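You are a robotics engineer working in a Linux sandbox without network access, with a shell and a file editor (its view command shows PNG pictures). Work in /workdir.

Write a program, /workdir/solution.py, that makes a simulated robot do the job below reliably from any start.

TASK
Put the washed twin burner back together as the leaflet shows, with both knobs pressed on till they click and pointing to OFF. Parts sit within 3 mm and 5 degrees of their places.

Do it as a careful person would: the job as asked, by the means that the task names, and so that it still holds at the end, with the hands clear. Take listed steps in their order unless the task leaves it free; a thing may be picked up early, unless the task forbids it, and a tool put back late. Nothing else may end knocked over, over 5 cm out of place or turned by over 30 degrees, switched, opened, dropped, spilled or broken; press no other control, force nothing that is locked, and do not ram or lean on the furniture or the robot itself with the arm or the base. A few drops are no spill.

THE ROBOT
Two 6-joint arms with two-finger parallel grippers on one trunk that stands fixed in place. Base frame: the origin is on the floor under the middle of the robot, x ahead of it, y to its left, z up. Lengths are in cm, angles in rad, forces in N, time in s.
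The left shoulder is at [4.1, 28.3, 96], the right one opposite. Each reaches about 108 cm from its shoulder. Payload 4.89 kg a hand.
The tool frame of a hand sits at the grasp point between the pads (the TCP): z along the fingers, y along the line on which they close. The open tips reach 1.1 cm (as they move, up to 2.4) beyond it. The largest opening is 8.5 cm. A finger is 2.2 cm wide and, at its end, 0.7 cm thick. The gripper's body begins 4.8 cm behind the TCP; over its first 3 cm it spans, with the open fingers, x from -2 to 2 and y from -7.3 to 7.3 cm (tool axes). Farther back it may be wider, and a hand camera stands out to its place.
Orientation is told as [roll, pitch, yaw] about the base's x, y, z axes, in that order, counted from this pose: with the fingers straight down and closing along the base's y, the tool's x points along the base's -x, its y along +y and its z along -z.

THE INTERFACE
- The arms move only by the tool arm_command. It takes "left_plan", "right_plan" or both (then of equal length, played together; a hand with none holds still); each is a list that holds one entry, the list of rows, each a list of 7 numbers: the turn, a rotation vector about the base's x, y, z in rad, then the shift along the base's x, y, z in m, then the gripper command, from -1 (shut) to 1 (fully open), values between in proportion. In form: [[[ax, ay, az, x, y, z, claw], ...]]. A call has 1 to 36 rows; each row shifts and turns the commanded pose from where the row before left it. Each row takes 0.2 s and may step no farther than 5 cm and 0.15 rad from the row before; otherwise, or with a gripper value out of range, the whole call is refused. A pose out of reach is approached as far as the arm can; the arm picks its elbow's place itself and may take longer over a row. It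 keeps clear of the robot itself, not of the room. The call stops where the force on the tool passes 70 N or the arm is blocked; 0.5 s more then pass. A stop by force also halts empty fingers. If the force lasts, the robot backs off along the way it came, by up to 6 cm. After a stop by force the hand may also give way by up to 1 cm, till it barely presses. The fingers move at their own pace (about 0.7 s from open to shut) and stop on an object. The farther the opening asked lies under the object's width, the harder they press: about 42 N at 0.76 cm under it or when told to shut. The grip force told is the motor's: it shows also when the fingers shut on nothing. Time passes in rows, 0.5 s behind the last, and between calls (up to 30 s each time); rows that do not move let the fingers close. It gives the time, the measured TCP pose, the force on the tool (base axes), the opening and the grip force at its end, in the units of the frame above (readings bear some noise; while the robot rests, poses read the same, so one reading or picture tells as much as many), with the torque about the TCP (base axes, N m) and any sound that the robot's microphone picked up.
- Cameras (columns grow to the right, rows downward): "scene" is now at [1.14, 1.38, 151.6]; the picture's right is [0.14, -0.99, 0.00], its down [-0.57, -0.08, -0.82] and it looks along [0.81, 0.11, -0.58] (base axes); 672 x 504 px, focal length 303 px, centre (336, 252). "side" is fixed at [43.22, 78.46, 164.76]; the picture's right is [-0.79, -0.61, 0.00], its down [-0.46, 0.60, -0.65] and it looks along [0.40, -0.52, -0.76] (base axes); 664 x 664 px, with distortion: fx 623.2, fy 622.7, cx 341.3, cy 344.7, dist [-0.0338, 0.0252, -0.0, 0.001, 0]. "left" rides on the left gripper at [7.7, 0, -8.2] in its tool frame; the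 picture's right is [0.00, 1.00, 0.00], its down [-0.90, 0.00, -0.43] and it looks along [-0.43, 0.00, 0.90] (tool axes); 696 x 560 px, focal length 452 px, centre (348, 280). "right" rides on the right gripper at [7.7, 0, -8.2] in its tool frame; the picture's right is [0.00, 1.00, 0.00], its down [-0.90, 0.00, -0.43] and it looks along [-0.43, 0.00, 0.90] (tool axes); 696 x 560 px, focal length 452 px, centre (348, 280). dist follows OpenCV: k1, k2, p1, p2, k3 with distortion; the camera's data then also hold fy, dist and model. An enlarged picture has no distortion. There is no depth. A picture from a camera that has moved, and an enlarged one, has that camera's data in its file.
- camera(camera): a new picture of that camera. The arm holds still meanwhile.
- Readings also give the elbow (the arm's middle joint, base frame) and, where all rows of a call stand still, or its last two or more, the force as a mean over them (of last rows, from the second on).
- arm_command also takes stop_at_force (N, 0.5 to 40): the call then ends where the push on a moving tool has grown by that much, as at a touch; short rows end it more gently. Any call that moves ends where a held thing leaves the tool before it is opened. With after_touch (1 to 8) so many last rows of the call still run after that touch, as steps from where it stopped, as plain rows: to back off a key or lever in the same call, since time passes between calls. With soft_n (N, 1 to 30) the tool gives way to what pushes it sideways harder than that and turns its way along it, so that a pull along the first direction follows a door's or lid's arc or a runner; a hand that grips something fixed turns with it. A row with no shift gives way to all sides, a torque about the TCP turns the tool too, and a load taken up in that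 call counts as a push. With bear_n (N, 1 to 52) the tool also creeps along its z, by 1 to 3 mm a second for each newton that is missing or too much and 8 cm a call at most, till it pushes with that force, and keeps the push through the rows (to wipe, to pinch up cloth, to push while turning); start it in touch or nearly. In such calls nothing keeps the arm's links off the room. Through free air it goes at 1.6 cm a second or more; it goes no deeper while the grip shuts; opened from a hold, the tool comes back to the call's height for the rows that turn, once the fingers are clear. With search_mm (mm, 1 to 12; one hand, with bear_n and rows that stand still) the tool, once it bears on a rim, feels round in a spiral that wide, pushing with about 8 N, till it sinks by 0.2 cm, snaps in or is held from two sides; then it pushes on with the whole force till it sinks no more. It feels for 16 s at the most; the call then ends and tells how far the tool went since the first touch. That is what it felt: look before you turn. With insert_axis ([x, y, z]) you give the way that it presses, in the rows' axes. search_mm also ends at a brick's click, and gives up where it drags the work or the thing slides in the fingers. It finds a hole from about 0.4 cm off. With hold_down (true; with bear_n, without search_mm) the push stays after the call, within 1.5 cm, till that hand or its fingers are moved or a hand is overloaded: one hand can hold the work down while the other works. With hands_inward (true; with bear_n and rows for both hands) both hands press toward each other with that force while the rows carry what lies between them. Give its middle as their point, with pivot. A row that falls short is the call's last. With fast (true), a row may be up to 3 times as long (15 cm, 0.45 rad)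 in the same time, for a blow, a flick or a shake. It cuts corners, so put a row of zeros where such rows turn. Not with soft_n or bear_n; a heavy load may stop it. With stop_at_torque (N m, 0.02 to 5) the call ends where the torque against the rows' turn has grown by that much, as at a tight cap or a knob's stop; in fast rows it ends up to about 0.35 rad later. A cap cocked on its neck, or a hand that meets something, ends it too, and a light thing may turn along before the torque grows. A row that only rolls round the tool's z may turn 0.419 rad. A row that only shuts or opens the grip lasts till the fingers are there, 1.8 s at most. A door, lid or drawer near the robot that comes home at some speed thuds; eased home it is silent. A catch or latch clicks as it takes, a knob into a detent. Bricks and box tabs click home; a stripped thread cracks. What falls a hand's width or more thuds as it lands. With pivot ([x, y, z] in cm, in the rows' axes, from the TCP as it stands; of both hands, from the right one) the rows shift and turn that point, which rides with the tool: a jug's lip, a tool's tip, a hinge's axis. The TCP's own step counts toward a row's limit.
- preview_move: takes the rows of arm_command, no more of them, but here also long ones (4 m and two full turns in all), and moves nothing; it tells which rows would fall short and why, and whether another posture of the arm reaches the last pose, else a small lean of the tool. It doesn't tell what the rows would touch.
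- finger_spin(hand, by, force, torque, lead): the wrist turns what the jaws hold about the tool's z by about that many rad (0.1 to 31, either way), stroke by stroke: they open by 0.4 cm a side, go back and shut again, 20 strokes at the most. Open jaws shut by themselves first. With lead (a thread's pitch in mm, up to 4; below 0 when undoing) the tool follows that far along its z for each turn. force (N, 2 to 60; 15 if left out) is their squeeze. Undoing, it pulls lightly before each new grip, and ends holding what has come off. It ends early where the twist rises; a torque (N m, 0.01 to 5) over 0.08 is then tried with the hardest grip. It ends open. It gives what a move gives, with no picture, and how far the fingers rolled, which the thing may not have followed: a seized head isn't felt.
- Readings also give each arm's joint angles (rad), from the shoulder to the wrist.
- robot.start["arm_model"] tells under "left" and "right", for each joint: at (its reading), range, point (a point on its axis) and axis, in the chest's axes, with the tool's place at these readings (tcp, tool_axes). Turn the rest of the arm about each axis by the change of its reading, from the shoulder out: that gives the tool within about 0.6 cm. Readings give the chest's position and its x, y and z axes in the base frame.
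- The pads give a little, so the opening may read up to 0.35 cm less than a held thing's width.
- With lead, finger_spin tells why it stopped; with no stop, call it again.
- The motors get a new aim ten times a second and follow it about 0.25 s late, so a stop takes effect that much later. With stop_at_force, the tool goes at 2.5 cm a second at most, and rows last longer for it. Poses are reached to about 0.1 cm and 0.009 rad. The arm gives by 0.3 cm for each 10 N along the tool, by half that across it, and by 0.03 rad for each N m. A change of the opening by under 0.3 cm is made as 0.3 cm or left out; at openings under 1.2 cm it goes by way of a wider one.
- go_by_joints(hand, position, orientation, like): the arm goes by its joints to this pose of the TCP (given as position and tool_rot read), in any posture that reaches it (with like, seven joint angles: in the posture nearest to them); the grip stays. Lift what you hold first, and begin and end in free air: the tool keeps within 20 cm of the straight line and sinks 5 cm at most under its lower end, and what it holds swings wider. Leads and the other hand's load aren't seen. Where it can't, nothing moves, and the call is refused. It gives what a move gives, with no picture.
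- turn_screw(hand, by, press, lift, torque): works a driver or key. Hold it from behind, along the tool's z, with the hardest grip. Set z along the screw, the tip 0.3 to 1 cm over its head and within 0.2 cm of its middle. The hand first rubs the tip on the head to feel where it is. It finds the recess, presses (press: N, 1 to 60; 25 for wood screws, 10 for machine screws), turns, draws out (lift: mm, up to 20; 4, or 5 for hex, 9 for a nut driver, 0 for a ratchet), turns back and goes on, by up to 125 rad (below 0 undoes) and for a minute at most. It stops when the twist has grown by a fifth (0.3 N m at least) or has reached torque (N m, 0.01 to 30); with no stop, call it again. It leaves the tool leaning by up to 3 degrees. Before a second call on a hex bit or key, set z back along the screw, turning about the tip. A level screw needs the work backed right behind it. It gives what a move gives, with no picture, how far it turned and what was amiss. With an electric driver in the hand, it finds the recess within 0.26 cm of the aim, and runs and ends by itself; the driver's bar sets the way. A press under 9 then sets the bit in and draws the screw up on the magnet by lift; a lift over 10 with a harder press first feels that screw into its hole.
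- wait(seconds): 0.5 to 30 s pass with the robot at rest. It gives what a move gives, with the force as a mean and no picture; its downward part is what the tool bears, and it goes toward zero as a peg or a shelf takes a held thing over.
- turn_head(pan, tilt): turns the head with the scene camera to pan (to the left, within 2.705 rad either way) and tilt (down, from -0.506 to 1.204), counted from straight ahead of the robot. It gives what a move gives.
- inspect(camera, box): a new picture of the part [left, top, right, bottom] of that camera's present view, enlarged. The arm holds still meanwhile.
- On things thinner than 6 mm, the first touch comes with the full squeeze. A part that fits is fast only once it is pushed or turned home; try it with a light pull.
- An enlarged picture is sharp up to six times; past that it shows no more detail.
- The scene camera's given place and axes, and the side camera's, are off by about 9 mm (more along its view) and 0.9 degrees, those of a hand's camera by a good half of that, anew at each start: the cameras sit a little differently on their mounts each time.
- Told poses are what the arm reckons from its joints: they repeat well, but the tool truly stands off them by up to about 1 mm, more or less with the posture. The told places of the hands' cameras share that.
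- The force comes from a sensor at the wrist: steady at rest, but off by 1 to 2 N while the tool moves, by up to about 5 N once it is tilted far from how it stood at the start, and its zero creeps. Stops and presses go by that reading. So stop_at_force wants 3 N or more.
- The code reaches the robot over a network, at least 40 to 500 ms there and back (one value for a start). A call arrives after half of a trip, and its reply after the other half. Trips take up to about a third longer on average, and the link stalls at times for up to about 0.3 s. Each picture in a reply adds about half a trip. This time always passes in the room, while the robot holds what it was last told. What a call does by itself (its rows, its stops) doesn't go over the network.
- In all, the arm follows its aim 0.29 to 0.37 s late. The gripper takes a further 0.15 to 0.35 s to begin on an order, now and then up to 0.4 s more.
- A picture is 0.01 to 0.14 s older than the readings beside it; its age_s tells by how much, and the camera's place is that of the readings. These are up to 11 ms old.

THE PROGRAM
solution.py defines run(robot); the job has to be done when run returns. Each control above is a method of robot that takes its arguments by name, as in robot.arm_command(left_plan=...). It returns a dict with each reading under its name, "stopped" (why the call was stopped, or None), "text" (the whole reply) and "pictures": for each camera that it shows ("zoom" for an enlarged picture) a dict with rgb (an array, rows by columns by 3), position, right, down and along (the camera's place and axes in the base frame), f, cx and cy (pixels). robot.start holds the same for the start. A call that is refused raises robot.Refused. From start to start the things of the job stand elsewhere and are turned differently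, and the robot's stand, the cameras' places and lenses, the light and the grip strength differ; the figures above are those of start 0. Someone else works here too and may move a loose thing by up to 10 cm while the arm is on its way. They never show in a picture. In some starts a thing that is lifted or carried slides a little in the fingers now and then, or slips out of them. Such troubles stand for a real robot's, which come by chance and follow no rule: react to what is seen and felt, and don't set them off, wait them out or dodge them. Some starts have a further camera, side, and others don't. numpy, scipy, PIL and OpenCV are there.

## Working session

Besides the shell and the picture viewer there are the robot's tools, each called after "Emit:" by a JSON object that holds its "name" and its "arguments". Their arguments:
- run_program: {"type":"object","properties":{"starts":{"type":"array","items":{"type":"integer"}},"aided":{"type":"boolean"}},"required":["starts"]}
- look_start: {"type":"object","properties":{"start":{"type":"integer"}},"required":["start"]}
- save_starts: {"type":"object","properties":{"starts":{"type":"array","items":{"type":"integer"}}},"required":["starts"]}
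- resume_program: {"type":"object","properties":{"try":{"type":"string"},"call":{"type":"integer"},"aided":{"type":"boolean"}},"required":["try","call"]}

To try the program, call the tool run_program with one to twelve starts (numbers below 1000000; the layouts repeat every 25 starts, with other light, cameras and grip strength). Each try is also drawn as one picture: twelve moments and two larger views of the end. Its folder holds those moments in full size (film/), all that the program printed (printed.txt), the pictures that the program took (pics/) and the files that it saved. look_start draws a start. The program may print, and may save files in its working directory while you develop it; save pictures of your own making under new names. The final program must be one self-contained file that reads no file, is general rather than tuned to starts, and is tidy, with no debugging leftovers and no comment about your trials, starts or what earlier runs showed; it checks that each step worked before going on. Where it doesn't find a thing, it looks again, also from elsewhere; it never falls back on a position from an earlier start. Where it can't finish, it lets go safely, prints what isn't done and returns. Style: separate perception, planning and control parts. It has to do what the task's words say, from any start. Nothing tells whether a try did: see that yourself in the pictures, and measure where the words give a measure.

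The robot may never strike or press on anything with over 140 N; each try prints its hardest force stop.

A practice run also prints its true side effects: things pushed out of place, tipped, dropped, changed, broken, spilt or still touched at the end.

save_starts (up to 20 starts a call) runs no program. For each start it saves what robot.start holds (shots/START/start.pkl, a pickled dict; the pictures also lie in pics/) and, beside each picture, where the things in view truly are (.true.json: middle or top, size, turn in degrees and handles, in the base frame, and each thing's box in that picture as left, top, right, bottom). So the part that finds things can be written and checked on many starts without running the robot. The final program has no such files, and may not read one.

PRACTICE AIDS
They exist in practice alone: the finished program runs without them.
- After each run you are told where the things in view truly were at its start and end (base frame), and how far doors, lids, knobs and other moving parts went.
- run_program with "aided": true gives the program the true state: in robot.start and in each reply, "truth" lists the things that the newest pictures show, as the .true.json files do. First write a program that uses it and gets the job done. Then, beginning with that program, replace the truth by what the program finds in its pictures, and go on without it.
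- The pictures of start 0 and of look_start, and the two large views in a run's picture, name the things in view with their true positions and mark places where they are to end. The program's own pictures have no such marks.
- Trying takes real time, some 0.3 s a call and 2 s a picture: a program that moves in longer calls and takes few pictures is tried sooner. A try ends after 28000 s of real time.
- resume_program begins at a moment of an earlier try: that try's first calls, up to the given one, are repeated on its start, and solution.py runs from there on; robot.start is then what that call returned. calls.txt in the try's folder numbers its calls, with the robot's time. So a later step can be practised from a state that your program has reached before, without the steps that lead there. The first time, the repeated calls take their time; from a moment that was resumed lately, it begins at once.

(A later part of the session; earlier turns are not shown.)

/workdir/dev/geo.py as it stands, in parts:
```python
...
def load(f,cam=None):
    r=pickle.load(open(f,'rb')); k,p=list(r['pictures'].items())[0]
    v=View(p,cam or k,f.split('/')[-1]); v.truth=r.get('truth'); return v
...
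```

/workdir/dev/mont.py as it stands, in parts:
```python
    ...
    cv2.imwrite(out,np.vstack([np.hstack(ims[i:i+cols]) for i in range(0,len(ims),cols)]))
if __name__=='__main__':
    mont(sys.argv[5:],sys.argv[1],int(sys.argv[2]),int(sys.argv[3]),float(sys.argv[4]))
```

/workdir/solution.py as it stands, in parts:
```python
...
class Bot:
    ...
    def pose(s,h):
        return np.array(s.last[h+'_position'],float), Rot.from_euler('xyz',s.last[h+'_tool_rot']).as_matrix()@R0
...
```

```bash
mkdir -p /workdir/dev/src; cd /workdir/dev/src
cat > a_geometry.py <<'EOF'
"""Reassembles a twin gas burner with a two-armed robot.

The file has five sections: geometry, the shapes of the parts, perception, planning and control.
Lengths are in cm, angles in rad and forces in N.
"""
import itertools
import math
from dataclasses import dataclass, field

import cv2
import numpy as np
from scipy.spatial.transform import Rotation

# ======================================================================================================
# Geometry
# ======================================================================================================

UP = np.array([0.0, 0.0, 1.0])
FINGERS_DOWN = np.diag([-1.0, 1.0, -1.0])


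def rotation(vector):
    return Rotation.from_rotvec(vector).as_matrix()


def rotation_vector(matrix):
    return Rotation.from_matrix(matrix).as_rotvec()


def about_z(angle):
    c, s = math.cos(angle), math.sin(angle)
    return np.array([[c, -s, 0.0], [s, c, 0.0], [0.0, 0.0, 1.0]])


def wrap(angle, period=2 * math.pi):
    return (angle + period / 2) % period - period / 2


def unit(vectors):
    return vectors / (np.linalg.norm(vectors, axis=-1, keepdims=True) + 1e-12)


def tool_axes(azimuth, tilt):
    """Fingers down, tilted so that the hand's camera rises, then turned about the vertical."""
    return about_z(azimuth) @ rotation([0.0, tilt, 0.0]) @ FINGERS_DOWN


def twist_and_swing(matrix):
    """Splits a rotation into a lean (a level rotation vector) followed by a turn about the vertical."""
    twist = math.atan2(matrix[1, 0] - matrix[0, 1], matrix[0, 0] + matrix[1, 1])
    return twist, rotation_vector(about_z(-twist) @ matrix)


class Pose:
    """A rigid frame: axes R (as columns) and origin p."""

    def __init__(self, R=np.eye(3), p=(0.0, 0.0, 0.0)):
        self.R, self.p = np.array(R, float), np.array(p, float)

    @classmethod
    def level(cls, x, y, z, yaw=0.0):
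        return cls(about_z(yaw), (x, y, z))

    def __matmul__(self, other):
        return Pose(self.R @ other.R, self.R @ other.p + self.p)

    def inverse(self):
        return Pose(self.R.T, -self.R.T @ self.p)

    def apply(self, points):
        return np.asarray(points, float) @ self.R.T + self.p

    def local(self, points):
        return (np.asarray(points, float) - self.p) @ self.R

    def shifted(self, shift):
        return Pose(self.R, self.p + shift)

    def raised(self, height):
        return self.shifted(height * UP)

    def turned(self, angle):
        return Pose(self.R @ about_z(angle), self.p)

    def nudged(self, step):
        """Moved by a shift and a rotation vector about its own origin, both in the outer axes."""
        return Pose(rotation(step[3:]) @ self.R, self.p + step[:3])

    def step_from(self, other):
        return np.concatenate([self.p - other.p, rotation_vector(self.R @ other.R.T)])

    @property
    def yaw(self):
        return twist_and_swing(self.R)[0]

    @property
    def lean(self):
        return math.acos(np.clip(self.R[2, 2], -1.0, 1.0))


def box_surface(low, high, spacing):
    """Points that cover the faces of an axis-aligned box."""
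    low, high = np.minimum(low, high), np.maximum(low, high)
    axes = [np.linspace(a, b, int(math.ceil((b - a) / spacing)) + 1) for a, b in zip(low, high)]
    points = np.stack(np.meshgrid(*axes), -1).reshape(-1, 3)
    return points[(np.isclose(points, low) | np.isclose(points, high)).any(1)]


def circle_points(radius, z, count, x=0.0, y=0.0):
    angles = (np.arange(count) + 0.5) * 2 * math.pi / count
    return np.stack([x + radius * np.cos(angles), y + radius * np.sin(angles), np.full(count, float(z))], 1)

EOF
cat > b_shapes.py <<'EOF'

# ======================================================================================================
# Shapes of the burner, its parts and the gripper
# ======================================================================================================


@dataclass
class Tube:
    """An upright solid ring; a cylinder where the inner radius is zero."""
    inner: float
    outer: float
    bottom: float
    top: float
    x: float = 0.0
    y: float = 0.0

    def blocks(self, points, eye, slack):
        rays = eye - points
        rise = np.where(np.abs(rays[:, 2]) < 1e-6, 1e-6, rays[:, 2])
        a, b = (self.bottom + slack - points[:, 2]) / rise, (self.top - slack - points[:, 2]) / rise
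        enter, leave = np.clip(np.minimum(a, b), 0, 1), np.clip(np.maximum(a, b), 0, 1)
        start, run = points[:, :2] - (self.x, self.y), rays[:, :2]
        nearest = np.clip(-(start * run).sum(1) / ((run * run).sum(1) + 1e-12), enter, leave)
        radii = [np.linalg.norm(start + t[:, None] * run, axis=1) for t in (nearest, enter, leave)]
        in_wall = np.maximum(radii[1], radii[2]) > self.inner + slack if self.inner else True
        return (leave > enter) & (radii[0] < self.outer - slack) & in_wall

    def surface(self, spacing):
        radii = np.linspace(self.inner, self.outer, int(math.ceil((self.outer - self.inner) / spacing)) + 1)
        return np.vstack([circle_points(r, z, int(2 * math.pi * r / spacing) + 3, self.x, self.y)
                          for r in radii for z in (self.bottom, self.top)])


@dataclass
class Block:
    """A solid box, turned about the shape's axis."""
    low: tuple
    high: tuple
    yaw: float = 0.0

    def blocks(self, points, eye, slack):
        axes = about_z(self.yaw)
        start, rays = points @ axes, (eye - points) @ axes
        rays = np.where(np.abs(rays) < 1e-6, 1e-6, rays)
        a, b = (np.add(self.low, slack) - start) / rays, (np.subtract(self.high, slack) - start) / rays
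        return np.minimum(np.maximum(a, b).min(1), 1) > np.maximum(np.minimum(a, b).max(1), 0)

    def surface(self, spacing):
        return box_surface(self.low, self.high, spacing) @ about_z(self.yaw).T


class Shape:
    """A rigid thing: solids that hide and collide, and edges that show in a picture.

    The origin is at the bottom of its axis. It looks the same after a turn by 2 pi / symmetry.
    rims: (radius, z) of circular edges round the axis; lines: polylines; rods: cylinders seen in outline.
    """

    def __init__(self, name, solids, rims=(), lines=(), rods=(), symmetry=1, colour=None, patches=(), spacing=0.25):
        self.name, self.solids, self.rods, self.symmetry = name, solids, rods, symmetry
        self.colour, self.patches = colour, patches
        self.round = not lines
        pieces = [self._along(loop(r, z, max(16, int(2 * math.pi * r / spacing))), math.inf) for r, z in rims]
        self.rim_count = sum(len(points) for points, _ in pieces)
        pieces += [self._along(np.asarray(line, float), spacing) for line in lines]
        self.points, self.tangents = (np.vstack(column) for column in zip(*pieces))
        self.skin = np.vstack([solid.surface(0.25) for solid in solids])
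        self.hull = np.vstack([solid.surface(0.9) for solid in solids])
        self.radius = np.linalg.norm(self.skin[:, :2], axis=1).max()
        self.height = self.skin[:, 2].max()

    @staticmethod
    def _along(line, spacing):
        points, tangents = [], []
        for a, b in zip(line[:-1], line[1:]):
            count = max(1, round(np.linalg.norm(b - a) / spacing))
            points += [a + (b - a) * (i + 0.5) / count for i in range(count)]
            tangents += [unit(b - a)] * count
        return np.array(points), np.array(tangents)

    def turns(self):
        return np.arange(self.symmetry) * 2 * math.pi / self.symmetry

    def hides(self, points, eye, slack=0.04):
        hidden = np.zeros(len(points), bool)
        for solid in self.solids:
            hidden |= solid.blocks(points, eye, slack)
        return hidden

    def outline(self, eye, rims_only=False):
        """The edge points, with their tangents, that show from the eye (all in the shape's frame)."""
        if rims_only:
            points, tangents = self.points[:self.rim_count], self.tangents[:self.rim_count]
        else:
            pieces = [(self.points, self.tangents)]
            for rod in self.rods:
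                dx, dy = eye[0] - rod.x, eye[1] - rod.y
                if math.hypot(dx, dy) > 0.12 * abs(eye[2]) + rod.outer:
                    for side in (-1, 1):
                        angle = math.atan2(dy, dx) + side * math.acos(rod.outer / math.hypot(dx, dy))
                        x, y = rod.x + rod.outer * math.cos(angle), rod.y + rod.outer * math.sin(angle)
                        pieces.append(self._along(np.array([(x, y, rod.bottom), (x, y, rod.top)]), 0.25))
            points, tangents = (np.vstack(column) for column in zip(*pieces))
        shown = ~self.hides(points, eye)
        return points[shown], tangents[shown]


def loop(radius, z, count, x=0.0, y=0.0):
    """A closed polyline whose sides touch the circle at their middles."""
    corners = circle_points(radius / math.cos(math.pi / count), z, count, x, y)
    return np.vstack([corners, corners[:1]])


def rectangle(x0, x1, half_width, z, yaw=0.0):
    corners = [(x0, -half_width), (x1, -half_width), (x1, half_width), (x0, half_width), (x0, -half_width)]
    return np.array([(x, y, z) for x, y in corners]) @ about_z(yaw).T


BURNER_HEIGHT = 7.0
WELLS = {"large": (-11.2, 2.7), "small": (11.2, 2.7)}
WELL_RADIUS = 5.96
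SPINDLES = [(-4.5, -8.9), (4.5, -8.9)]
PIN_OFFSET = 3.7


def burner_shape():
    """Its frame lies on the top plate, x along the length, y to the rear."""
    solids = [Block((-22, -12.5, -BURNER_HEIGHT), (22, 12.5, -1.2)),
              Block((-22, -12.5, -1.2), (22, -3.3, 0)), Block((-22, 8.7, -1.2), (22, 12.5, 0))]
    solids += [Block((x0, -3.3, -1.2), (x1, 8.7, 0)) for x0, x1 in ((-22, -17.2), (-5.2, 5.2), (17.2, 22))]
    lines, rods = [rectangle(-22, 22, 12.5, 0)], []
    for x, y in WELLS.values():
        well = loop(5.93, 0, 20) @ about_z(math.pi / 20).T + (x, y, 0)
        lines += [well, loop(1.8, -0.4, 28, x, y), loop(0.78, 0.85, 20, x, y), loop(0.99, 0.85, 20, x, y)]
        rods.append(Tube(0, 0.25, -0.2, 2.3, x, y + PIN_OFFSET))
        solids += [Tube(0, 1.15, -1.2, 0.75, x, y), Tube(0, 0.25, -1.2, 2.4, x, y + PIN_OFFSET)]
    for x, y in SPINDLES:
        lines += [loop(0.9, 0.3, 28, x, y), loop(0.2, 1.58, 10, x, y)]
        rods.append(Tube(0, 0.3, 0.4, 1.45, x, y))
        solids += [Tube(0, 0.9, 0, 0.3, x, y), Tube(0, 0.3, 0.3, 1.55, x, y)]
    return Shape("burner", solids, lines=lines, rods=rods, spacing=0.8)


def pan_shape():
    solids = [Tube(7.19, 7.4, 1.1, 2.1), Tube(5.62, 7.4, 1.1, 1.35), Tube(5.4, 5.7, 0.3, 1.1), Tube(4.67, 5.4, 0, 0.25)]
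    return Shape("drip pan", solids, rims=[(7.4, 2.1), (7.19, 2.1), (7.4, 1.1), (4.67, 0.25), (4.67, 0), (5.62, 1.35)],
                 symmetry=36, colour="blue", patches=circle_points(6.4, 1.35, 24), spacing=0.5)


def head_shape(size, radius):
    boss = radius - 0.82
    solids = [Tube(1.27, 1.8, 0, 0.95), Tube(1.27, radius, 0.95, 2.2), Tube(1.27, boss - 0.04, 2.2, 2.8),
              Tube(0.415, 0.78, 1.0, 1.6, PIN_OFFSET), Block((radius - 0.1, -0.37, 1.0), (3.1, 0.37, 1.55))]
    rims = [(radius, 2.2), (radius, 0.95), (1.27, 2.8)] + ([(boss - 0.08, 2.8)] if boss > 1.7 else [])
    eye = [loop(0.77, 1.58, 24, PIN_OFFSET), loop(0.415, 1.6, 16, PIN_OFFSET)]
    return Shape(f"{size} burner head", solids, rims=rims, lines=eye, colour="grey",
                 patches=circle_points(radius - 0.35, 2.2, 16))


def ring_shape(size, radius, teeth):
    inner = radius - 0.72
    tops = [rectangle(inner, radius - 0.02, 0.14, 1.3, 2 * math.pi * k / teeth) for k in range(teeth)]
    return Shape(f"{size} flame ring", [Tube(inner, radius, 0, 1.3)], rims=[(radius, 0), (inner, 0)], lines=tops,
                 symmetry=teeth, colour="brass", patches=circle_points(radius - 0.36, 1.0, 24), spacing=0.35)


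def cap_shape(size, radius):
    solids = [Tube(0, radius - 0.85, 0, 0.6), Tube(0, radius - 0.02, 0.6, 1.37)]
    return Shape(f"{size} burner cap", solids, rims=[(radius - 0.02, 1.37), (radius, 0.6)], symmetry=36, colour="black",
                 patches=np.vstack([circle_points(radius - 0.6, 1.4, 12), circle_points(0.9, 1.5, 8)]))


def stand_shape():
    solids, lines = [Tube(7.6, 8.3, 0, 0.9)], []
    for yaw in np.arange(4) * math.pi / 2:
        solids += [Block((4.0, -0.3, 3.8), (8.35, 0.3, 4.8), yaw), Block((7.5, -0.3, 0.9), (8.3, 0.3, 3.8), yaw)]
        lines.append(rectangle(4.0, 8.33, 0.29, 4.78, yaw))
    return Shape("pan stand", solids, rims=[(8.3, 0.9), (8.3, 0), (7.6, 0.9), (7.6, 0)], lines=lines, symmetry=4,
                 colour="black", patches=circle_points(7.95, 0.7, 32), spacing=0.5)


def knob_shape():
    """Its white mark points along x."""
    solids = [Tube(0, 1.8, 0, 1.25), Block((-1.8, -0.5, 1.25), (1.8, 0.5, 2.75))]
    mark = rectangle(0.4, 1.58, 0.16, 2.83)
    return Shape("knob", solids, rims=[(1.8, 1.25), (1.8, 0)], lines=[mark], colour="black",
                 patches=circle_points(1.2, 1.3, 4), spacing=0.12)


BURNER, PAN, STAND, KNOB = burner_shape(), pan_shape(), stand_shape(), knob_shape()
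RADII = {"large": 2.9, "small": 2.2}
HEADS = {size: head_shape(size, radius) for size, radius in RADII.items()}
RINGS = {size: ring_shape(size, RADII[size], teeth) for size, teeth in (("large", 30), ("small", 24))}
CAPS = {size: cap_shape(size, radius) for size, radius in RADII.items()}


@dataclass(eq=False)
class Thing:
    shape: Shape
    pose: Pose


@dataclass(eq=False)
class Seat:
    """Where a part belongs (in the burner's frame), and the seat of the part that centres it."""
    shape: Shape
    place: Pose
    guide: "Seat" = None
    part: Thing = None


def leaflet_steps():
    """The pairs of seats, in the leaflet's order."""
    rear = math.pi / 2
    pans = {s: Seat(PAN, Pose.level(*WELLS[s], -1.1)) for s in WELLS}
    heads = {s: Seat(HEADS[s], Pose.level(*WELLS[s], -0.4, rear)) for s in WELLS}
    rings = {s: Seat(RINGS[s], Pose.level(*WELLS[s], 1.8), heads[s]) for s in WELLS}
    caps = {s: Seat(CAPS[s], Pose.level(*WELLS[s], 2.5), rings[s]) for s in WELLS}
    stands = {s: Seat(STAND, Pose.level(*WELLS[s], 0.0, math.pi / 4), pans[s]) for s in WELLS}
    knobs = [Seat(KNOB, Pose.level(x, y, 0.3, rear)) for x, y in SPINDLES]
    return [list(step.values()) for step in (pans, heads, rings, caps, stands)] + [knobs]


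FULL_GAP = 8.53
FINGER_HALF_WIDTH = 1.1


def tip_depth(gap):
    """How far the fingertips reach beyond the TCP; they swing forward as they close."""
    return math.sqrt(5.75 ** 2 - (3.7 - (FULL_GAP - gap) / 2) ** 2) - 3.3


def finger_boxes(gap, side):
    """Pad, finger and knuckle on one side, as pairs of opposite corners in the tool frame."""
    y, tip = gap / 2, tip_depth(gap)
    return [((-FINGER_HALF_WIDTH, side * y, tip - 3.8), (FINGER_HALF_WIDTH, side * (y + 0.7), tip)),
            ((-0.75, side * (y + 0.7), tip - 4.2), (0.75, side * (y + 1.35), tip - 0.65)),
            ((-2.0, side * (y + 0.7), tip - 6.0), (2.0, side * (y + 3.15), tip - 3.9))]


def body_boxes(gap):
    """Palm, motor, connector, camera and wrist."""
    half = max(6.2, gap / 2 + 3.15)
    return [((-2.0, -half, -9.5), (2.0, half, -4.8)), ((-3.75, -3.75, -16.0), (3.75, 3.75, -9.5)),
            ((-5.5, -1.5, -12.3), (-3.3, 1.5, -8.0)), ((6.3, -1.7, -11.5), (9.8, 1.7, -7.8)),
            ((-6.0, -6.0, -20.0), (6.0, 6.0, -16.0))]

EOF
cat > d_planning.py <<'EOF'

# ======================================================================================================
# Planning: reach, clearance, grasps and routes
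# ======================================================================================================

SIDES = {"left": 1, "right": -1}
MAX_STRETCH = 80.6
MAX_ROLL = 2.85


def arm_base(hand):
    return np.array([6.0, 42.0 * SIDES[hand], 96.0])


def arm_posture(hand, tool):
    """For a tool pose: the stretch from shoulder to wrist, the wrist's roll and the arm's heading."""
    along = tool.R[:, 2]
    wrist = tool.p - 24.2 * along - arm_base(hand)
    sidestep = math.asin(min(1.0, 13.4 / math.hypot(wrist[0], wrist[1])))
    heading = math.atan2(wrist[1], wrist[0]) + SIDES[hand] * sidestep
    forward = np.array([math.cos(heading), math.sin(heading), 0.0])
    link = unit(np.cross(along, np.cross(UP, forward)))
    forearm_end = wrist - 10.0 * link
    roll = math.atan2(np.cross(link, tool.R[:, 0]) @ along, -link @ tool.R[:, 0])
    return math.hypot(forearm_end @ forward, forearm_end[2]), roll, heading


def within_reach(hand, tool):
    """The pose, drawn level toward the shoulder as far as is needed to reach it."""
    for _ in range(5):
        excess = arm_posture(hand, tool)[0] - MAX_STRETCH
        if excess <= 0.01:
            break
        inward = unit((arm_base(hand) - tool.p + 24.2 * tool.R[:, 2]) * (1, 1, 0))
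        tool = tool.shifted(1.05 * excess * inward)
    return tool


def strain(hand, tool):
    """How near a pose is to the arm's limits: 0 when easy, infinite when out of reach."""
    stretch, roll, _ = arm_posture(hand, tool)
    if stretch > MAX_STRETCH or abs(roll) > MAX_ROLL:
        return math.inf
    return 0.15 * max(0.0, stretch - 77.0) + 2.0 * max(0.0, abs(roll) - 2.6)


def ahead(tool):
    """The level direction from the fingers toward the hand's camera."""
    return unit(tool.R[:, 0] * (1, 1, 0))


class Terrain:
    """The height of everything on the table, widened by a tight and by a loose margin."""

    def __init__(self, world, without=()):
        heights = world.clutter.astype(np.float32) + np.float32(world.table)
        for thing in world.things():
            if thing not in without:
                points = thing.pose.apply(thing.shape.skin)
                np.maximum.at(heights, TABLE_GRID.cells(points), points[:, 2].astype(np.float32))
        self.tight, self.loose = (cv2.dilate(heights, TABLE_GRID.disc(margin)) for margin in (0.45, 1.4))

    def clearance(self, points, loose=True):
        return (points[:, 2] - (self.loose if loose else self.tight)[TABLE_GRID.cells(points)]).min()


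class Hand:
    """Points on the gripper at one opening, and on what it holds, in the tool frame."""

    def __init__(self, gap, load=None):
        boxes = [finger_boxes(gap, side) for side in (-1, 1)]
        self.fingers = np.vstack([box_surface(*box, 0.8) for finger in boxes for box in finger[:2]])
        self.body = np.vstack([box_surface(*box, 1.4) for box in [finger[2] for finger in boxes] + body_boxes(gap)])
        self.everything = np.vstack([self.fingers, self.body] + ([load.pose.apply(load.shape.hull)] if load else []))

    def crowding(self, terrain, tool):
        """How near the gripper comes to its surroundings: infinite where it would touch them."""
        fingers, body = tool.apply(self.fingers), tool.apply(self.body)
        room = terrain.clearance(body)
        if room < 0.3 or terrain.clearance(fingers, loose=False) < -0.12:
            return math.inf
        return 0.5 * max(0.0, 1.5 - room) + (0.5 if terrain.clearance(fingers) < -0.12 else 0.0)


@dataclass
class Grasp:
    """The tool's pose in the part's frame, the width between the pads and the opening to come and go with."""
    tool: Pose
    width: float
    opening: float
    cost: float
    hands: list = field(init=False)

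    def __post_init__(self):
        self.hands = [Hand(self.opening), Hand(self.width)]


def pinch(spot, azimuth, tilt, width, spare, cost):
    """The grasp whose pads cover the upright line through the spot, their lowest corner at the spot's height."""
    axes = tool_axes(azimuth, tilt)
    corner = np.array(spot) - np.clip(1.1 - 1.4 * tilt, 0.3, 1.1) * ahead(Pose(axes))
    return Grasp(Pose(axes, corner - axes @ (-FINGER_HALF_WIDTH, 0.0, tip_depth(width))), width, width + spare, cost)


def grasp_table():
    """The ways to hold each part. A tilt of 0.45 lets the hand's camera look straight down."""
    tilts = {0.45: 0.0, 0.3: 0.25, 0.6: 0.3, 0.15: 0.7, 0.75: 1.0, 0.0: 1.1}
    table = {
        PAN: [pinch((0, side * 7.3, 1.45), 0.0, tilt, 0.2, 1.5, 5.0 * tilt) for side in (-1, 1) for tilt in (0, 0.12, 0.24)],
        STAND: [pinch((5.7, 0, 3.2), 0.0, tilt, 0.6, 2.0, cost) for tilt, cost in tilts.items()],
        KNOB: [pinch((0, 0, 1.42), azimuth, tilt, 1.0, 1.8, cost) for azimuth in (0, math.pi) for tilt, cost in tilts.items()],
    }
    for size, radius in RADII.items():
        clear_of_eye = [base + offset for base in (0.0, math.pi) for offset in np.linspace(-0.7, 0.7, 9)]
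        for shape, height, azimuths in ((HEADS[size], 0.7, clear_of_eye), (RINGS[size], 0.18, [0]), (CAPS[size], 0.6, [0])):
            table[shape] = [pinch((0, 0, height), azimuth, tilt, 2 * radius, 1.6, cost)
                            for azimuth in azimuths for tilt, cost in tilts.items()]
    return table


GRASPS = grasp_table()
LIFT = 6.0
STAND_OFF = 7.0


@dataclass
class Transfer:
    """One pick and place: the turns are those of the part's symmetry at which the grasp is taken."""
    hand: str
    grasp: Grasp
    pick: Pose
    place: Pose
    cost: float


def best_stance(hand, grasp, shape, pose, terrain):
    """The cheapest tool pose that holds the part, at this pose, in this grasp: (cost, tool)."""
    best = (math.inf, None)
    for angle in shape.turns():
        tool = pose.turned(angle) @ grasp.tool
        cost = max(strain(hand, tool), strain(hand, tool.raised(LIFT)))
        if cost < best[0]:
            cost += 0.05 * abs(arm_posture(hand, tool)[1])
            cost += 0.1 * max(0.0, arm_posture(hand, tool.raised(LIFT).shifted(-STAND_OFF * ahead(tool)))[0] - MAX_STRETCH)
            cost += max(gripper.crowding(terrain, tool) for gripper in grasp.hands)
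            if cost < best[0]:
                best = (cost, tool)
    return best


def stances(shape, pose, terrain, keys=None):
    """For each hand and grasp that can hold the part at this pose: (cost, tool)."""
    keys = itertools.product(SIDES, range(len(GRASPS[shape]))) if keys is None else keys
    found = {(hand, i): best_stance(hand, GRASPS[shape][i], shape, pose, terrain) for hand, i in keys}
    return {key: stance for key, stance in found.items() if stance[1]}


def cheapest_transfer(shape, picks, places):
    options = [Transfer(hand, GRASPS[shape][i], picks[hand, i][1], places[hand, i][1],
                        GRASPS[shape][i].cost + picks[hand, i][0] + places[hand, i][0])
               for hand, i in picks if (hand, i) in places]
    return min(options, key=lambda option: option.cost, default=None)


def free_spots(world, part, terrain, count=8):
    """Places on the bare table, near the burner and well apart, with room round them for the part."""
    bare = world.tabletop & (terrain.tight < world.table + 0.2)
    room = cv2.distanceTransform(bare.astype(np.uint8), cv2.DIST_L2, 5) * TABLE_GRID.pitch - part.shape.radius
    handy = world.burner.pose.p[:2] * (0.75, 0.5)
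    merit = np.where(room > 0.8, np.minimum(room, 4.0) - 0.08 * np.linalg.norm(TABLE_GRID.xy - handy, axis=2), -np.inf)
    return TABLE_GRID.peaks(merit, count, 7.0)


def plan_transfer(world, part, goal):
    """The transfer to the goal, or else to a spot on the table from which one leads there.

    Returns the transfer, where it puts the part, and the cost of the whole way; None if there is no way.
    """
    shape, terrain = part.shape, Terrain(world, [part])
    picks, places = stances(shape, part.pose, terrain), stances(shape, goal, terrain)
    direct = cheapest_transfer(shape, picks, places)
    if direct:
        return direct, goal, direct.cost
    options = []
    yaws = [0.0] if shape.symmetry > 4 else np.arange(0, 2 * math.pi / shape.symmetry, math.pi / 6)
    for (x, y), yaw in itertools.product(free_spots(world, part, terrain), yaws):
        spot = Pose.level(x, y, world.table, yaw)
        between = stances(shape, spot, terrain, set(picks) | set(places))
        first, second = cheapest_transfer(shape, picks, between), cheapest_transfer(shape, between, places)
        if first and second:
            options.append((first, spot, 5.0 + first.cost + second.cost))
    return min(options, key=lambda option: option[2], default=None)


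def interpolate(hand, start, end, step=2.0, turn=0.1):
    """Poses from start (left out) to end, turning the way that keeps the wrist in its range."""
    ends = []
    for tool in (start, end):
        twist, swing = twist_and_swing(tool.R @ FINGERS_DOWN)
        _, roll, heading = arm_posture(hand, tool)
        ends.append(np.array([*tool.p, heading + roll + wrap(twist - heading - roll), *swing]))
    change = ends[1] - ends[0]
    count = max(1, math.ceil(max(np.linalg.norm(change[:3]) / step, np.linalg.norm(change[3:]) / turn)))
    samples = [ends[0] + change * (i + 1) / count for i in range(count)]
    return [Pose(about_z(s[3]) @ rotation(s[4:]) @ FINGERS_DOWN, s[:3]) for s in samples]


def plan_route(hand, start, end, gripper, terrain, margin=1.2):
    """The corners of a way that goes up, across and down, as low as clears everything; None if there is none."""
    inward = np.array([min(start.p[0], end.p[0]), 0.0, 0.0])
    detours = [[]] + [[Pose(tool.R, tool.p * (0, 1, 1) + inward - (back, 0, 0))] for tool in (start, end) for back in (0, 10)]
    best = (math.inf, None)
    for detour in detours:
        height = max(start.p[2], end.p[2])
        for _ in range(4):
            corners = [within_reach(hand, tool.raised(height - tool.p[2])) for tool in [start] + detour + [end]]
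            across = corners[:1] + [within_reach(hand, tool) for a, b in zip(corners, corners[1:])
                                    for tool in interpolate(hand, a, b)]
            lack = margin - min(terrain.clearance(tool.apply(gripper.everything)) for tool in across)
            if lack < 0.05:
                if height + 4.0 * len(detour) < best[0]:
                    best = (height + 4.0 * len(detour), corners + [end])
                break
            height += lack
        if best[0] < max(start.p[2], end.p[2]) + 4.0:
            break
    return best[1]

EOF
cat > c_perception.py <<'EOF'

# ======================================================================================================
# Perception
# ======================================================================================================


class Grid:
    """A level raster over the space in front of the robot."""

    def __init__(self, low, high, pitch):
        self.low, self.pitch = np.array(low, float), pitch
        self.xy = np.stack(np.meshgrid(*(np.arange(a, b, pitch) for a, b in zip(low, high)), indexing="ij"), -1)
        self.shape = self.xy.shape[:2]

    def at_height(self, z):
        return np.dstack([self.xy, np.full(self.shape, z)])

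    def cells(self, points):
        index = np.rint((points[..., :2] - self.low) / self.pitch).astype(int)
        return np.clip(index[..., 0], 0, self.shape[0] - 1), np.clip(index[..., 1], 0, self.shape[1] - 1)

    def disc(self, radius, inner=-1.0):
        half = int(math.ceil(radius / self.pitch))
        distance = np.hypot(*np.mgrid[-half:half + 1, -half:half + 1]) * self.pitch
        return ((distance <= radius + self.pitch / 4) & (distance > inner)).astype(np.uint8)

    def peaks(self, values, count, apart):
        """The places of the highest finite values that lie this far apart."""
        values, found = values.copy(), []
        while len(found) < count and np.isfinite(values.max()):
            found.append(self.xy[np.unravel_index(values.argmax(), self.shape)])
            values[np.linalg.norm(self.xy - found[-1], axis=2) < apart] = -np.inf
        return found


TABLE_GRID = Grid((35, -85), (140, 100), 0.25)


class World:
    """What is known of the scene."""

    def __init__(self):
        self.table = None
        self.burner = None
        self.parts = []
        self.tabletop = np.zeros(TABLE_GRID.shape, bool)
        self.clutter = np.zeros(TABLE_GRID.shape)

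    def things(self):
        return [self.burner] + self.parts

EOF
cd /workdir; cat > dev/build.py <<'EOF'
import glob,sys
src=''.join(open(f).read() for f in sorted(glob.glob('/workdir/dev/src/*.py')))
open('/workdir/dev/sol.py','w').write(src.rstrip()+'\n')
if len(sys.argv)>1:
    extra='' if sys.argv[1]=='final' else ''.join('\n\n'+open('/workdir/dev/'+n+'.py').read() for n in sys.argv[1:])
    open('/workdir/solution.py','w').write(src.rstrip()+'\n'+extra)
EOF
cat > dev/truthlib.py <<'EOF'
def truth_shape(name):
    size=name.split()[0]
    if 'twin' in name: return BURNER
    if 'drip' in name: return PAN
    if 'stand' in name: return STAND
    if 'knob' in name: return KNOB
    if 'head' in name: return HEADS[size]
    if 'ring' in name: return RINGS[size]
    if 'cap' in name: return CAPS[size]
def truth_thing(t):
    s=truth_shape(t['name'])
    if s is None: return None
    x,y,_=t['centre']; z=t['foot_top_z'][0]; yaw=math.radians(t['yaw'])
    if s is BURNER: z+=7
    elif s is STAND: yaw+=math.pi/4
    elif s is KNOB: yaw+=math.pi/2
    elif s in HEADS.values():
        yaw+=math.pi/2; k=0.8 if s is HEADS['large'] else 1.15
        x-=k*math.cos(yaw); y-=k*math.sin(yaw)
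    th=Thing(s,Pose.level(x,y,z,yaw)); th.tilt=t.get('tilt',0); return th
EOF
cat > dev/plan_test.py <<'EOF'
import sys,json,glob,time; sys.path.insert(0,'/workdir/dev')
t0=time.time()
from sol import *
print('import',time.time()-t0)
exec(open('/workdir/dev/truthlib.py').read())
def layout(n):
    seen=[]
    for k in (n,n+25):
      for f in glob.glob(f'/workdir/shots/{k}/pics/*.true.json') if k==n else []:
        for t in json.load(open(f))['things']:
            if not any(t['name']==u['name'] and t['centre']==u['centre'] for u in seen): seen.append(t)
    w=World(); w.table=74.; th=[x for x in map(truth_thing,seen) if x]
    w.burner=[t for t in th if t.shape is BURNER][0]; w.parts=[t for t in th if t.shape is not BURNER]
    xy=TABLE_GRID.xy; w.tabletop=(xy[...,0]>58)&(xy[...,0]<125)&(xy[...,1]>-48)&(xy[...,1]<78)
    return w
if __name__=='__main__':
  for n in range(25):
    w=layout(n); out=[]; t0=time.time()
    for step in leaflet_steps():
        for seat in step:
            goal=w.burner.pose@seat.place
            c=[p for p in w.parts if p.shape is seat.shape and not any(s.part is p for s in step)]
            if not c: out.append('--'); continue
            p=min(c,key=lambda p:np.linalg.norm(p.pose.p-goal.p)) if seat is step[1] or len(c)==1 else (max if goal.p[1]>w.burner.pose.p[1] else min)(c,key=lambda p:p.pose.p[1])
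            r=plan_transfer(w,p,goal)
            if r is None: out.append('NONE')
            else:
                tr,g,cost=r; tilt=math.acos(-tr.pick.R[2,2])
                out.append(f"{tr.hand[0].upper()}{tilt:.2f}{'*' if g is not goal else ''}/{cost:.1f}"[:].replace('0.','.'))
            p.pose=goal; seat.part=p
    print(n,len(w.parts),' '.join(out),f'{time.time()-t0:.0f}s',flush=True)
EOF
python3 dev/build.py; python3 dev/plan_test.py
```

```text
import 1.0602748394012451
0 12 L.00/.0 R.00/.2 L.00/1.4 R.45/1.1 L.45/.6 R.45/.7 L.45/.1 R.45/.2 L.45/.2 R.45/.2 R.45/.5 L.45/.5 2s
1 12 L.00/.0 L.00/.2 L.45/.5 L.45/.7 L.45/.7 L.45/.8 L.45/.1 R.60/1.0 L.45/.2 R.45/.7 L.60*/6.3 L.15/1.0 2s
2 12 L.00/.0 R.24/1.8 L.45*/5.9 L.45/1.0 L.45/.7 L.45/.8 L.45/.2 R.60/.5 NONE R.60/1.0 R.60/.6 R.45/.4 3s
3 12 L.00/.0 L.00/.6 L.45/.3 L.45/1.0 L.45/.7 L.45/.7 L.45/.1 R.60/.5 NONE R.45/.5 NONE R.45/.3 2s
4 12 L.00/.0 L.00/1.0 L.45/.2 L.45/.9 L.45/.6 R.60/1.1 L.45/.1 L.45/.2 L.45/.7 R.45/.3 R.60/.6 R.45/.4 1s
5 12 L.00/.0 R.24/1.7 L.45/.2 L.45/.9 L.45/.7 L.45/.7 L.45/.2 R.60/.5 NONE R.45/.4 L.00/1.1 R.45/.5 2s
6 12 R.00/.6 L.00/.0 L.45/.2 L.45/.9 L.45/.6 L.45/.6 L.45/.1 L.30/.8 R.45/.3 NONE NONE NONE 3s
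7 12 L.00/.0 R.00*/6.6 L.60*/5.7 L.45/1.2 L.45/.7 L.45/1.0 L.45/.2 R.60/.6 NONE R.45/.5 L.75*/6.8 R.45/.7 3s
8 12 L.00/.0 R.00/.4 L.45/.2 R.45/1.3 L.45/.6 R.45/.7 L.45/.2 R.45/.2 NONE R.45/.4 L.15/1.2 R.45/.3 2s
9 12 L.00/.0 R.00/.1 L.45/.4 R.45/.7 L.45/.7 L.45/1.1 L.45/1.3 R.45/.2 NONE R.45/.3 L.45*/5.2 R.45/.3 2s
10 12 L.00/.0 L.00/.0 L.45/.2 L.45/1.5 L.45/.7 L.45/.7 L.45/.1 R.45*/5.2 R.45/.7 L.45/.4 NONE NONE 4s
11 12 L.00/.0 L.12/1.3 L.45/.2 L.45/1.0 L.45/.7 L.45/.9 L.45/.1 R.60/.6 L.45/.3 R.45/.4 R.60/.7 NONE 2s
12 12 R.00/.1 L.00/.0 L.45/.6 L.45/.9 L.45/.7 L.45/.7 L.45/.1 L.45/.1 R.45/.3 L.45/.2 NONE NONE 3s
13 12 L.00/.0 R.00/.1 L.45/.4 R.15/1.8 L.45/.6 R.45/.7 L.45/.2 R.45/.2 L.45/.2 R.45/.2 R.45/.2 L.45/.7 2s
14 12 L.00/.0 R.00*/5.5 L.45/.2 R.45/1.7 L.45/.6 L.45/.7 L.45/.1 L.45/.3 L.45/.2 R.45/.2 L.15/.8 L.45/.6 2s
15 12 L.00/.0 R.00/.5 L.45/.3 R.45/1.7 L.45/.6 L.45/.7 L.45/.1 R.45/.2 NONE R.45/.6 L.45*/5.4 R.45/.5 2s
16 12 L.00/.0 L.00/.2 L.45/.5 L.45/.7 L.45/.6 L.45/.6 L.45/.1 L.45/.3 L.45/.2 NONE L.30/.7 R.45/.6 2s
17 12 L.00/.0 R.00/.4 L.45/.4 R.45/.9 L.45/.6 L.45/.7 L.45/.1 R.45/.2 L.45/.5 R.45/.5 R.45/.7 R.45/.4 1s
18 12 R.00/.0 L.00/.0 L.45/.1 L.45/.9 R.45/.7 L.45/.6 L.45/.2 R.75/1.5 NONE L.45/.2 NONE NONE 3s
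19 12 L.00/.0 R.00/.2 L.45/.2 R.45/.7 L.45/1.2 R.45/.7 L.45/.2 R.45/.2 L.45/.2 NONE R.45/.5 R.45/.4 2s
20 12 L.00/.0 L.00/.1 L.45/.2 R.45/.8 L.45/1.4 L.45/.7 NONE R.45/.2 L.45/.2 R.45/.4 L.30/.6 L.45*/5.4 3s
21 12 L.00/.0 L.00/.1 L.75*/6.4 L.75/2.3 L.45/.6 L.45/.7 L.45/.1 R.45/.6 L.45/.2 R.45/.9 L.30/.5 L.00/1.2 3s
22 12 L.00/.0 L.00/.6 L.45/.2 L.60/1.0 L.45/.8 L.45/.8 L.45/.2 R.60/1.2 L.45/.2 R.45/.4 L.15/.9 L.45*/5.4 2s
23 12 L.00/.0 R.00/.6 L.30/.9 L.45*/6.1 L.45/.7 L.45/.8 L.45/.2 R.45/.3 L.45/.2 R.45/.5 L.15/1.0 NONE 4s
24 12 L.00/.0 R.00*/5.5 L.45/.2 L.45/1.6 L.45/.7 L.45/.7 L.60/.6 L.45/.3 L.45/.5 R.60/1.0 L.00/1.1 R.60/.7 2s
```

```bash
cd /workdir; cat > dev/plan_dbg.py <<'EOF'
from plan_test import *
for n in map(int,sys.argv[1:]):
    w=layout(n)
    for step in leaflet_steps():
        for seat in step:
            goal=w.burner.pose@seat.place
            c=[p for p in w.parts if p.shape is seat.shape and not any(s.part is p for s in step)]
            p=min(c,key=lambda p:np.linalg.norm(p.pose.p-goal.p)) if seat is step[1] or len(c)==1 else (max if goal.p[1]>w.burner.pose.p[1] else min)(c,key=lambda p:p.pose.p[1])
            if plan_transfer(w,p,goal) is None:
                T=Terrain(w,[p]); a=stances(p.shape,p.pose,T); b=stances(p.shape,goal,T)
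                print(n,p.shape.name,p.pose.p.round(1),round(p.pose.yaw,2),'->',goal.p.round(1),'picks',list(a),'places',list(b))
                for nm,pose,st in(('pick',p.pose,a),('place',goal,b)):
                  if not st:
                    for h in SIDES:
                        o=[]
                        for g in GRASPS[p.shape]:
                            t=min((pose.turned(x)@g.tool for x in p.shape.turns()),key=lambda t:arm_posture(h,t)[0]+100*(abs(arm_posture(h,t)[1])>2.95))
                            D,q,_=arm_posture(h,t)
                            if D<85: o.append(f"t{math.acos(-t.R[2,2]):.2f} D{D:.1f}/{arm_posture(h,t.raised(6))[0]:.1f} q{q:.2f} c{g.hands[0].crowding(T,t):.1f}")
                        print('   ',nm,h,o)
            p.pose=goal; seat.part=p
EOF
cd dev; python3 plan_dbg.py 2 3 5 6 7 8 10 11 12 16 18 19 20 23
```

```text
import 0.9550600051879883
2 pan stand [109.6  53.6  74. ] 1.99 -> [93.9 25.4 81. ] picks [] places [('left', 0), ('left', 1), ('left', 2), ('left', 3), ('left', 4), ('left', 5)]
    pick left ['t0.45 D78.4/78.7 q-2.95 c0.0', 't0.30 D81.3/81.8 q-2.95 c0.0', 't0.15 D84.6/85.3 q-2.95 c0.0']
    pick right []
3 pan stand [100.6  51.4  74. ] -2.79 -> [94.  25.2 81. ] picks [] places [('left', 0), ('left', 1), ('left', 2), ('left', 3), ('left', 4), ('left', 5)]
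    pick left ['t0.45 D81.6/82.3 q1.49 c0.0', 't0.30 D82.0/82.8 q1.54 c0.0', 't0.60 D81.3/81.9 q1.44 c0.0', 't0.15 D82.6/83.3 q1.58 c0.0', 't0.75 D81.3/81.7 q1.37 c0.0', 't0.00 D83.2/84.0 q1.62 c0.0']
    pick right []
3 knob [74.2 25.5 74. ] 1.54 -> [82.4 18.5 81.3] picks [] places [('left', 1), ('left', 3), ('left', 5), ('right', 6), ('right', 8), ('right', 10)]
    pick left ['t0.45 D57.7/58.5 q1.40 cinf', 't0.30 D58.0/58.9 q1.47 cinf', 't0.60 D57.6/58.3 q1.33 cinf', 't0.15 D58.5/59.4 q1.53 cinf', 't0.75 D57.8/58.3 q1.24 cinf', 't0.00 D59.2/60.1 q1.58 cinf', 't0.45 D62.2/62.9 q-1.39 cinf', 't0.30 D61.1/61.9 q-1.45 cinf', 't0.60 D63.4/64.0 q-1.31 cinf', 't0.15 D60.1/61.0 q-1.51 cinf', 't0.75 D64.8/65.3 q-1.23 cinf', 't0.00 D59.2/60.1 q-1.56 cinf']
    pick right ['t0.45 D77.5/77.9 q-2.20 cinf', 't0.30 D79.9/80.4 q-2.20 cinf', 't0.60 D75.6/75.7 q-2.20 cinf', 't0.15 D82.5/83.0 q-2.22 cinf', 't0.75 D73.9/73.8 q-2.22 cinf']
5 pan stand [111.4  59.2  74. ] -1.4 -> [93.5 25.2 81. ] picks [] places [('left', 0), ('left', 1), ('left', 2), ('left', 3), ('left', 4), ('left', 5)]
    pick left []
    pick right []
6 pan stand [100.5  57.8  74. ] 0.26 -> [87.2 29.6 81. ] picks [] places [('left', 0), ('left', 1), ('left', 2), ('left', 3), ('left', 4), ('left', 5)]
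    pick left ['t0.30 D84.9/85.6 q1.38 c0.0', 't0.15 D84.8/85.6 q1.43 c0.0', 't0.00 D84.9/85.6 q1.47 c0.0']
    pick right []
6 knob [68.5  6.  74. ] -1.05 -> [100.2  15.   81.3] picks [('left', 0), ('left', 1), ('left', 2), ('left', 3), ('left', 4), ('left', 5), ('left', 6), ('left', 7), ('left', 8), ('left', 9), ('left', 10), ('left', 11), ('right', 0), ('right', 1), ('right', 2), ('right', 3), ('right', 4), ('right', 5), ('right', 6), ('right', 7), ('right', 8), ('right', 9), ('right', 10), ('right', 11)] places []
    place left ['t0.45 D77.9/78.7 q-2.91 c0.0', 't0.30 D81.0/81.9 q-2.90 c0.0', 't0.60 D75.3/75.9 q-2.92 c0.0', 't0.15 D84.4/85.5 q-2.91 c0.0', 't0.75 D73.2/73.4 q-2.93 cinf']
    place right []
6 knob [70.  29.5 74. ] 1.5 -> [99.4 24.  81.3] picks [('left', 0), ('left', 1), ('left', 3), ('left', 5), ('left', 6), ('left', 7), ('left', 8), ('left', 9), ('left', 10), ('left', 11), ('right', 6), ('right', 7), ('right', 8), ('right', 10)] places []
    place left ['t0.45 D74.7/75.5 q-3.00 c0.0', 't0.30 D77.9/78.9 q-3.00 c0.0', 't0.60 D72.0/72.6 q-3.01 c0.0', 't0.15 D81.4/82.5 q-3.00 c0.0', 't0.75 D69.7/70.0 q-3.02 cinf']
    place right []
7 pan stand [109.8  57.8  74. ] 2.04 -> [95.  24.4 81. ] picks [] places [('left', 0), ('left', 1), ('left', 2), ('left', 3), ('left', 4), ('left', 5)]
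    pick left ['t0.45 D79.2/79.5 q-2.94 c0.0', 't0.30 D82.1/82.6 q-2.93 c0.0', 't0.60 D76.8/76.9 q-2.94 c0.0']
    pick right []
8 pan stand [103.3  55.9  74. ] 0.19 -> [95.  19.7 81. ] picks [] places [('left', 0), ('left', 1), ('left', 2), ('left', 3), ('left', 4), ('left', 5)]
    pick left []
    pick right []
10 knob [65.5  6.9 74. ] 1.64 -> [99.1 13.3 81.3] picks [('left', 0), ('left', 1), ('left', 2), ('left', 3), ('left', 4), ('left', 5), ('left', 6), ('left', 7), ('left', 8), ('left', 9), ('left', 10), ('left', 11), ('right', 0), ('right', 1), ('right', 2), ('right', 3), ('right', 4), ('right', 5), ('right', 6), ('right', 7), ('right', 8), ('right', 9), ('right', 10), ('right', 11)] places []
    place left ['t0.45 D76.8/77.6 q-3.07 c0.0', 't0.30 D80.1/81.0 q-3.07 c0.0', 't0.60 D74.1/74.6 q-3.07 c0.0', 't0.15 D83.7/84.7 q-3.07 c0.0', 't0.75 D71.7/72.0 q-3.08 cinf']
    place right []
10 knob [71.1 32.1 74. ] -1.76 -> [99.9 22.3 81.3] picks [('left', 0), ('left', 1), ('left', 2), ('left', 3), ('left', 4), ('left', 5), ('left', 6), ('left', 7), ('left', 9), ('left', 11), ('right', 0), ('right', 2), ('right', 4)] places []
    place left ['t0.45 D75.2/75.9 q3.12 c0.0', 't0.30 D78.5/79.4 q3.12 c0.0', 't0.60 D72.3/72.9 q3.12 c0.0', 't0.15 D82.1/83.2 q3.12 c0.0', 't0.75 D69.9/70.2 q3.12 c0.4']
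    place right []
11 knob [74.9 20.1 74. ] -1.8 -> [83.2  9.  81.3] picks [] places [('left', 3), ('left', 5), ('right', 6), ('right', 7), ('right', 8), ('right', 9), ('right', 10)]
    pick left ['t0.45 D62.9/63.6 q-1.52 cinf', 't0.30 D62.3/63.1 q-1.57 cinf', 't0.60 D63.7/64.3 q-1.46 cinf', 't0.15 D61.7/62.6 q-1.62 cinf', 't0.75 D64.7/65.1 q-1.38 cinf', 't0.00 D61.3/62.2 q-1.68 cinf', 't0.45 D61.3/62.1 q1.28 cinf', 't0.30 D61.1/62.0 q1.35 cinf', 't0.60 D61.7/62.3 q1.21 cinf', 't0.15 D61.1/62.0 q1.41 cinf', 't0.75 D62.3/62.9 q1.11 cinf', 't0.00 D61.3/62.2 q1.47 cinf']
    pick right ['t0.45 D73.3/73.6 q-2.35 cinf', 't0.30 D76.0/76.4 q-2.35 cinf', 't0.60 D71.1/71.2 q-2.36 cinf', 't0.15 D78.9/79.5 q-2.36 cinf', 't0.75 D69.3/69.1 q-2.39 cinf', 't0.00 D82.0/82.7 q-2.39 cinf', 't0.00 D82.0/82.7 q0.76 cinf']
12 knob [ 73.2 -18.   74. ] 1.97 -> [100.8   6.1  81.3] picks [('left', 0), ('left', 1), ('left', 2), ('left', 3), ('left', 4), ('left', 5), ('left', 11), ('right', 0), ('right', 1), ('right', 2), ('right', 3), ('right', 4), ('right', 5), ('right', 6), ('right', 7), ('right', 8), ('right', 9), ('right', 10), ('right', 11)] places []
    place left ['t0.45 D81.3/82.0 q-2.93 c0.0', 't0.30 D84.4/85.3 q-2.92 c0.0', 't0.60 D78.6/79.2 q-2.94 c0.0', 't0.75 D76.5/76.7 q-2.95 c0.4']
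    place right ['t0.60 D84.5/85.0 q2.79 c0.0', 't0.75 D82.5/82.7 q2.82 c0.4']
12 knob [64.2 17.  74. ] -1.54 -> [101.   15.1  81.3] picks [('left', 0), ('left', 1), ('left', 2), ('left', 3), ('left', 4), ('left', 5), ('left', 6), ('left', 7), ('left', 8), ('left', 9), ('left', 10), ('left', 11), ('right', 0), ('right', 1), ('right', 2), ('right', 3), ('right', 4), ('right', 5), ('right', 7), ('right', 9), ('right', 11)] places []
    place left ['t0.45 D78.3/79.1 q-3.02 c0.0', 't0.30 D81.5/82.4 q-3.02 c0.0', 't0.60 D75.6/76.1 q-3.02 c0.0', 't0.75 D73.3/73.6 q-3.03 c0.4']
    place right []
16 pan stand [101.1 -19.5  74. ] 0.31 -> [93.6  8.6 81. ] picks [] places [('left', 0), ('left', 1), ('left', 2), ('left', 3), ('left', 4), ('left', 5), ('right', 0), ('right', 1), ('right', 2), ('right', 4)]
    pick left []
    pick right ['t0.45 D70.9/71.2 q-2.90 c0.0', 't0.30 D74.0/74.6 q-2.90 c0.0', 't0.60 D68.2/68.3 q-2.91 c0.0', 't0.15 D77.6/78.3 q-2.90 c0.0', 't0.75 D66.0/65.8 q-2.93 c0.0', 't0.00 D81.4/82.2 q-2.91 c0.0']
18 pan stand [100.9 -34.7  74. ] 0.07 -> [85.4 -0.3 81. ] picks [] places [('left', 0), ('left', 1), ('left', 2), ('left', 3), ('left', 4), ('left', 5), ('right', 0), ('right', 1), ('right', 2), ('right', 3), ('right', 4), ('right', 5)]
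    pick left []
    pick right ['t0.00 D84.7/85.5 q-1.38 c0.0']
18 knob [ 77.5 -17.3  74. ] 2.22 -> [97.4  5.7 81.3] picks [('left', 3), ('right', 3), ('right', 5), ('right', 6), ('right', 7), ('right', 8), ('right', 9), ('right', 10), ('right', 11)] places []
    place left ['t0.45 D78.1/78.9 q-2.95 c0.0', 't0.30 D81.2/82.1 q-2.95 c0.0', 't0.60 D75.4/76.0 q-2.96 c0.0', 't0.15 D84.7/85.7 q-2.95 c0.0', 't0.75 D73.2/73.5 q-2.97 cinf']
    place right ['t0.45 D83.9/84.6 q2.73 c0.0', 't0.60 D81.5/82.0 q2.75 c0.0', 't0.75 D79.6/79.9 q2.77 cinf']
18 knob [71.4 20.1 74. ] 0.12 -> [97.8 14.7 81.3] picks [('left', 3), ('left', 5), ('right', 5), ('right', 6), ('right', 7), ('right', 8), ('right', 9), ('right', 10)] places []
    place left ['t0.45 D75.3/76.1 q-3.04 c0.0', 't0.30 D78.5/79.5 q-3.04 c0.0', 't0.60 D72.5/73.1 q-3.05 c0.0', 't0.15 D82.1/83.2 q-3.04 c0.0', 't0.75 D70.2/70.5 q-3.06 cinf']
    place right []
19 pan stand [ 98.4 -23.2  74. ] 1.68 -> [88.7  3.2 81. ] picks [] places [('left', 0), ('left', 1), ('left', 2), ('left', 3), ('left', 4), ('left', 5), ('right', 0), ('right', 1), ('right', 2), ('right', 3), ('right', 4), ('right', 5)]
    pick left []
    pick right ['t0.45 D83.5/84.2 q-1.32 c0.0', 't0.30 D83.4/84.1 q-1.37 c0.0', 't0.60 D83.9/84.5 q-1.26 c0.0', 't0.15 D83.3/84.1 q-1.42 c0.0', 't0.75 D84.4/84.9 q-1.18 c0.0', 't0.00 D83.3/84.1 q-1.46 c0.0']
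20 large burner cap [104.8  27.6  74. ] 0.19 -> [89.3 26.2 83.5] picks [] places [('left', 0), ('left', 1), ('left', 2), ('left', 3), ('left', 4), ('left', 5)]
    pick left ['t0.45 D79.1/79.2 q2.81 cinf', 't0.30 D82.1/82.4 q2.81 cinf', 't0.60 D76.6/76.5 q2.83 cinf', 't0.75 D74.7/74.2 q2.85 cinf']
    pick right []
23 knob [73.6 -2.9 74. ] -1.1 -> [82.4  6.6 81.3] picks [] places [('left', 3), ('left', 5), ('right', 6), ('right', 7), ('right', 8), ('right', 9), ('right', 10)]
    pick left ['t0.45 D81.0/81.8 q-0.55 cinf', 't0.30 D77.4/78.2 q-0.60 cinf', 't0.60 D84.6/85.4 q-0.50 cinf', 't0.15 D73.8/74.6 q-0.65 cinf', 't0.00 D70.3/71.1 q-0.68 cinf', 't0.45 D61.0/61.4 q2.42 cinf', 't0.30 D63.8/64.4 q2.42 cinf', 't0.60 D58.6/58.7 q2.43 cinf', 't0.15 D67.0/67.6 q2.44 cinf', 't0.75 D56.7/56.5 q2.45 cinf', 't0.00 D70.3/71.1 q2.46 cinf']
    pick right ['t0.45 D67.4/68.1 q-1.28 cinf', 't0.30 D67.2/68.0 q-1.35 cinf', 't0.60 D67.8/68.4 q-1.21 cinf', 't0.15 D67.1/67.9 q-1.40 cinf', 't0.75 D68.5/69.0 q-1.12 cinf', 't0.00 D67.2/68.0 q-1.45 cinf', 't0.45 D68.4/69.0 q1.54 cinf', 't0.30 D67.9/68.6 q1.59 cinf', 't0.60 D69.1/69.6 q1.49 cinf', 't0.15 D67.5/68.3 q1.64 cinf', 't0.75 D69.9/70.2 q1.43 cinf', 't0.00 D67.2/68.0 q1.69 cinf']
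```

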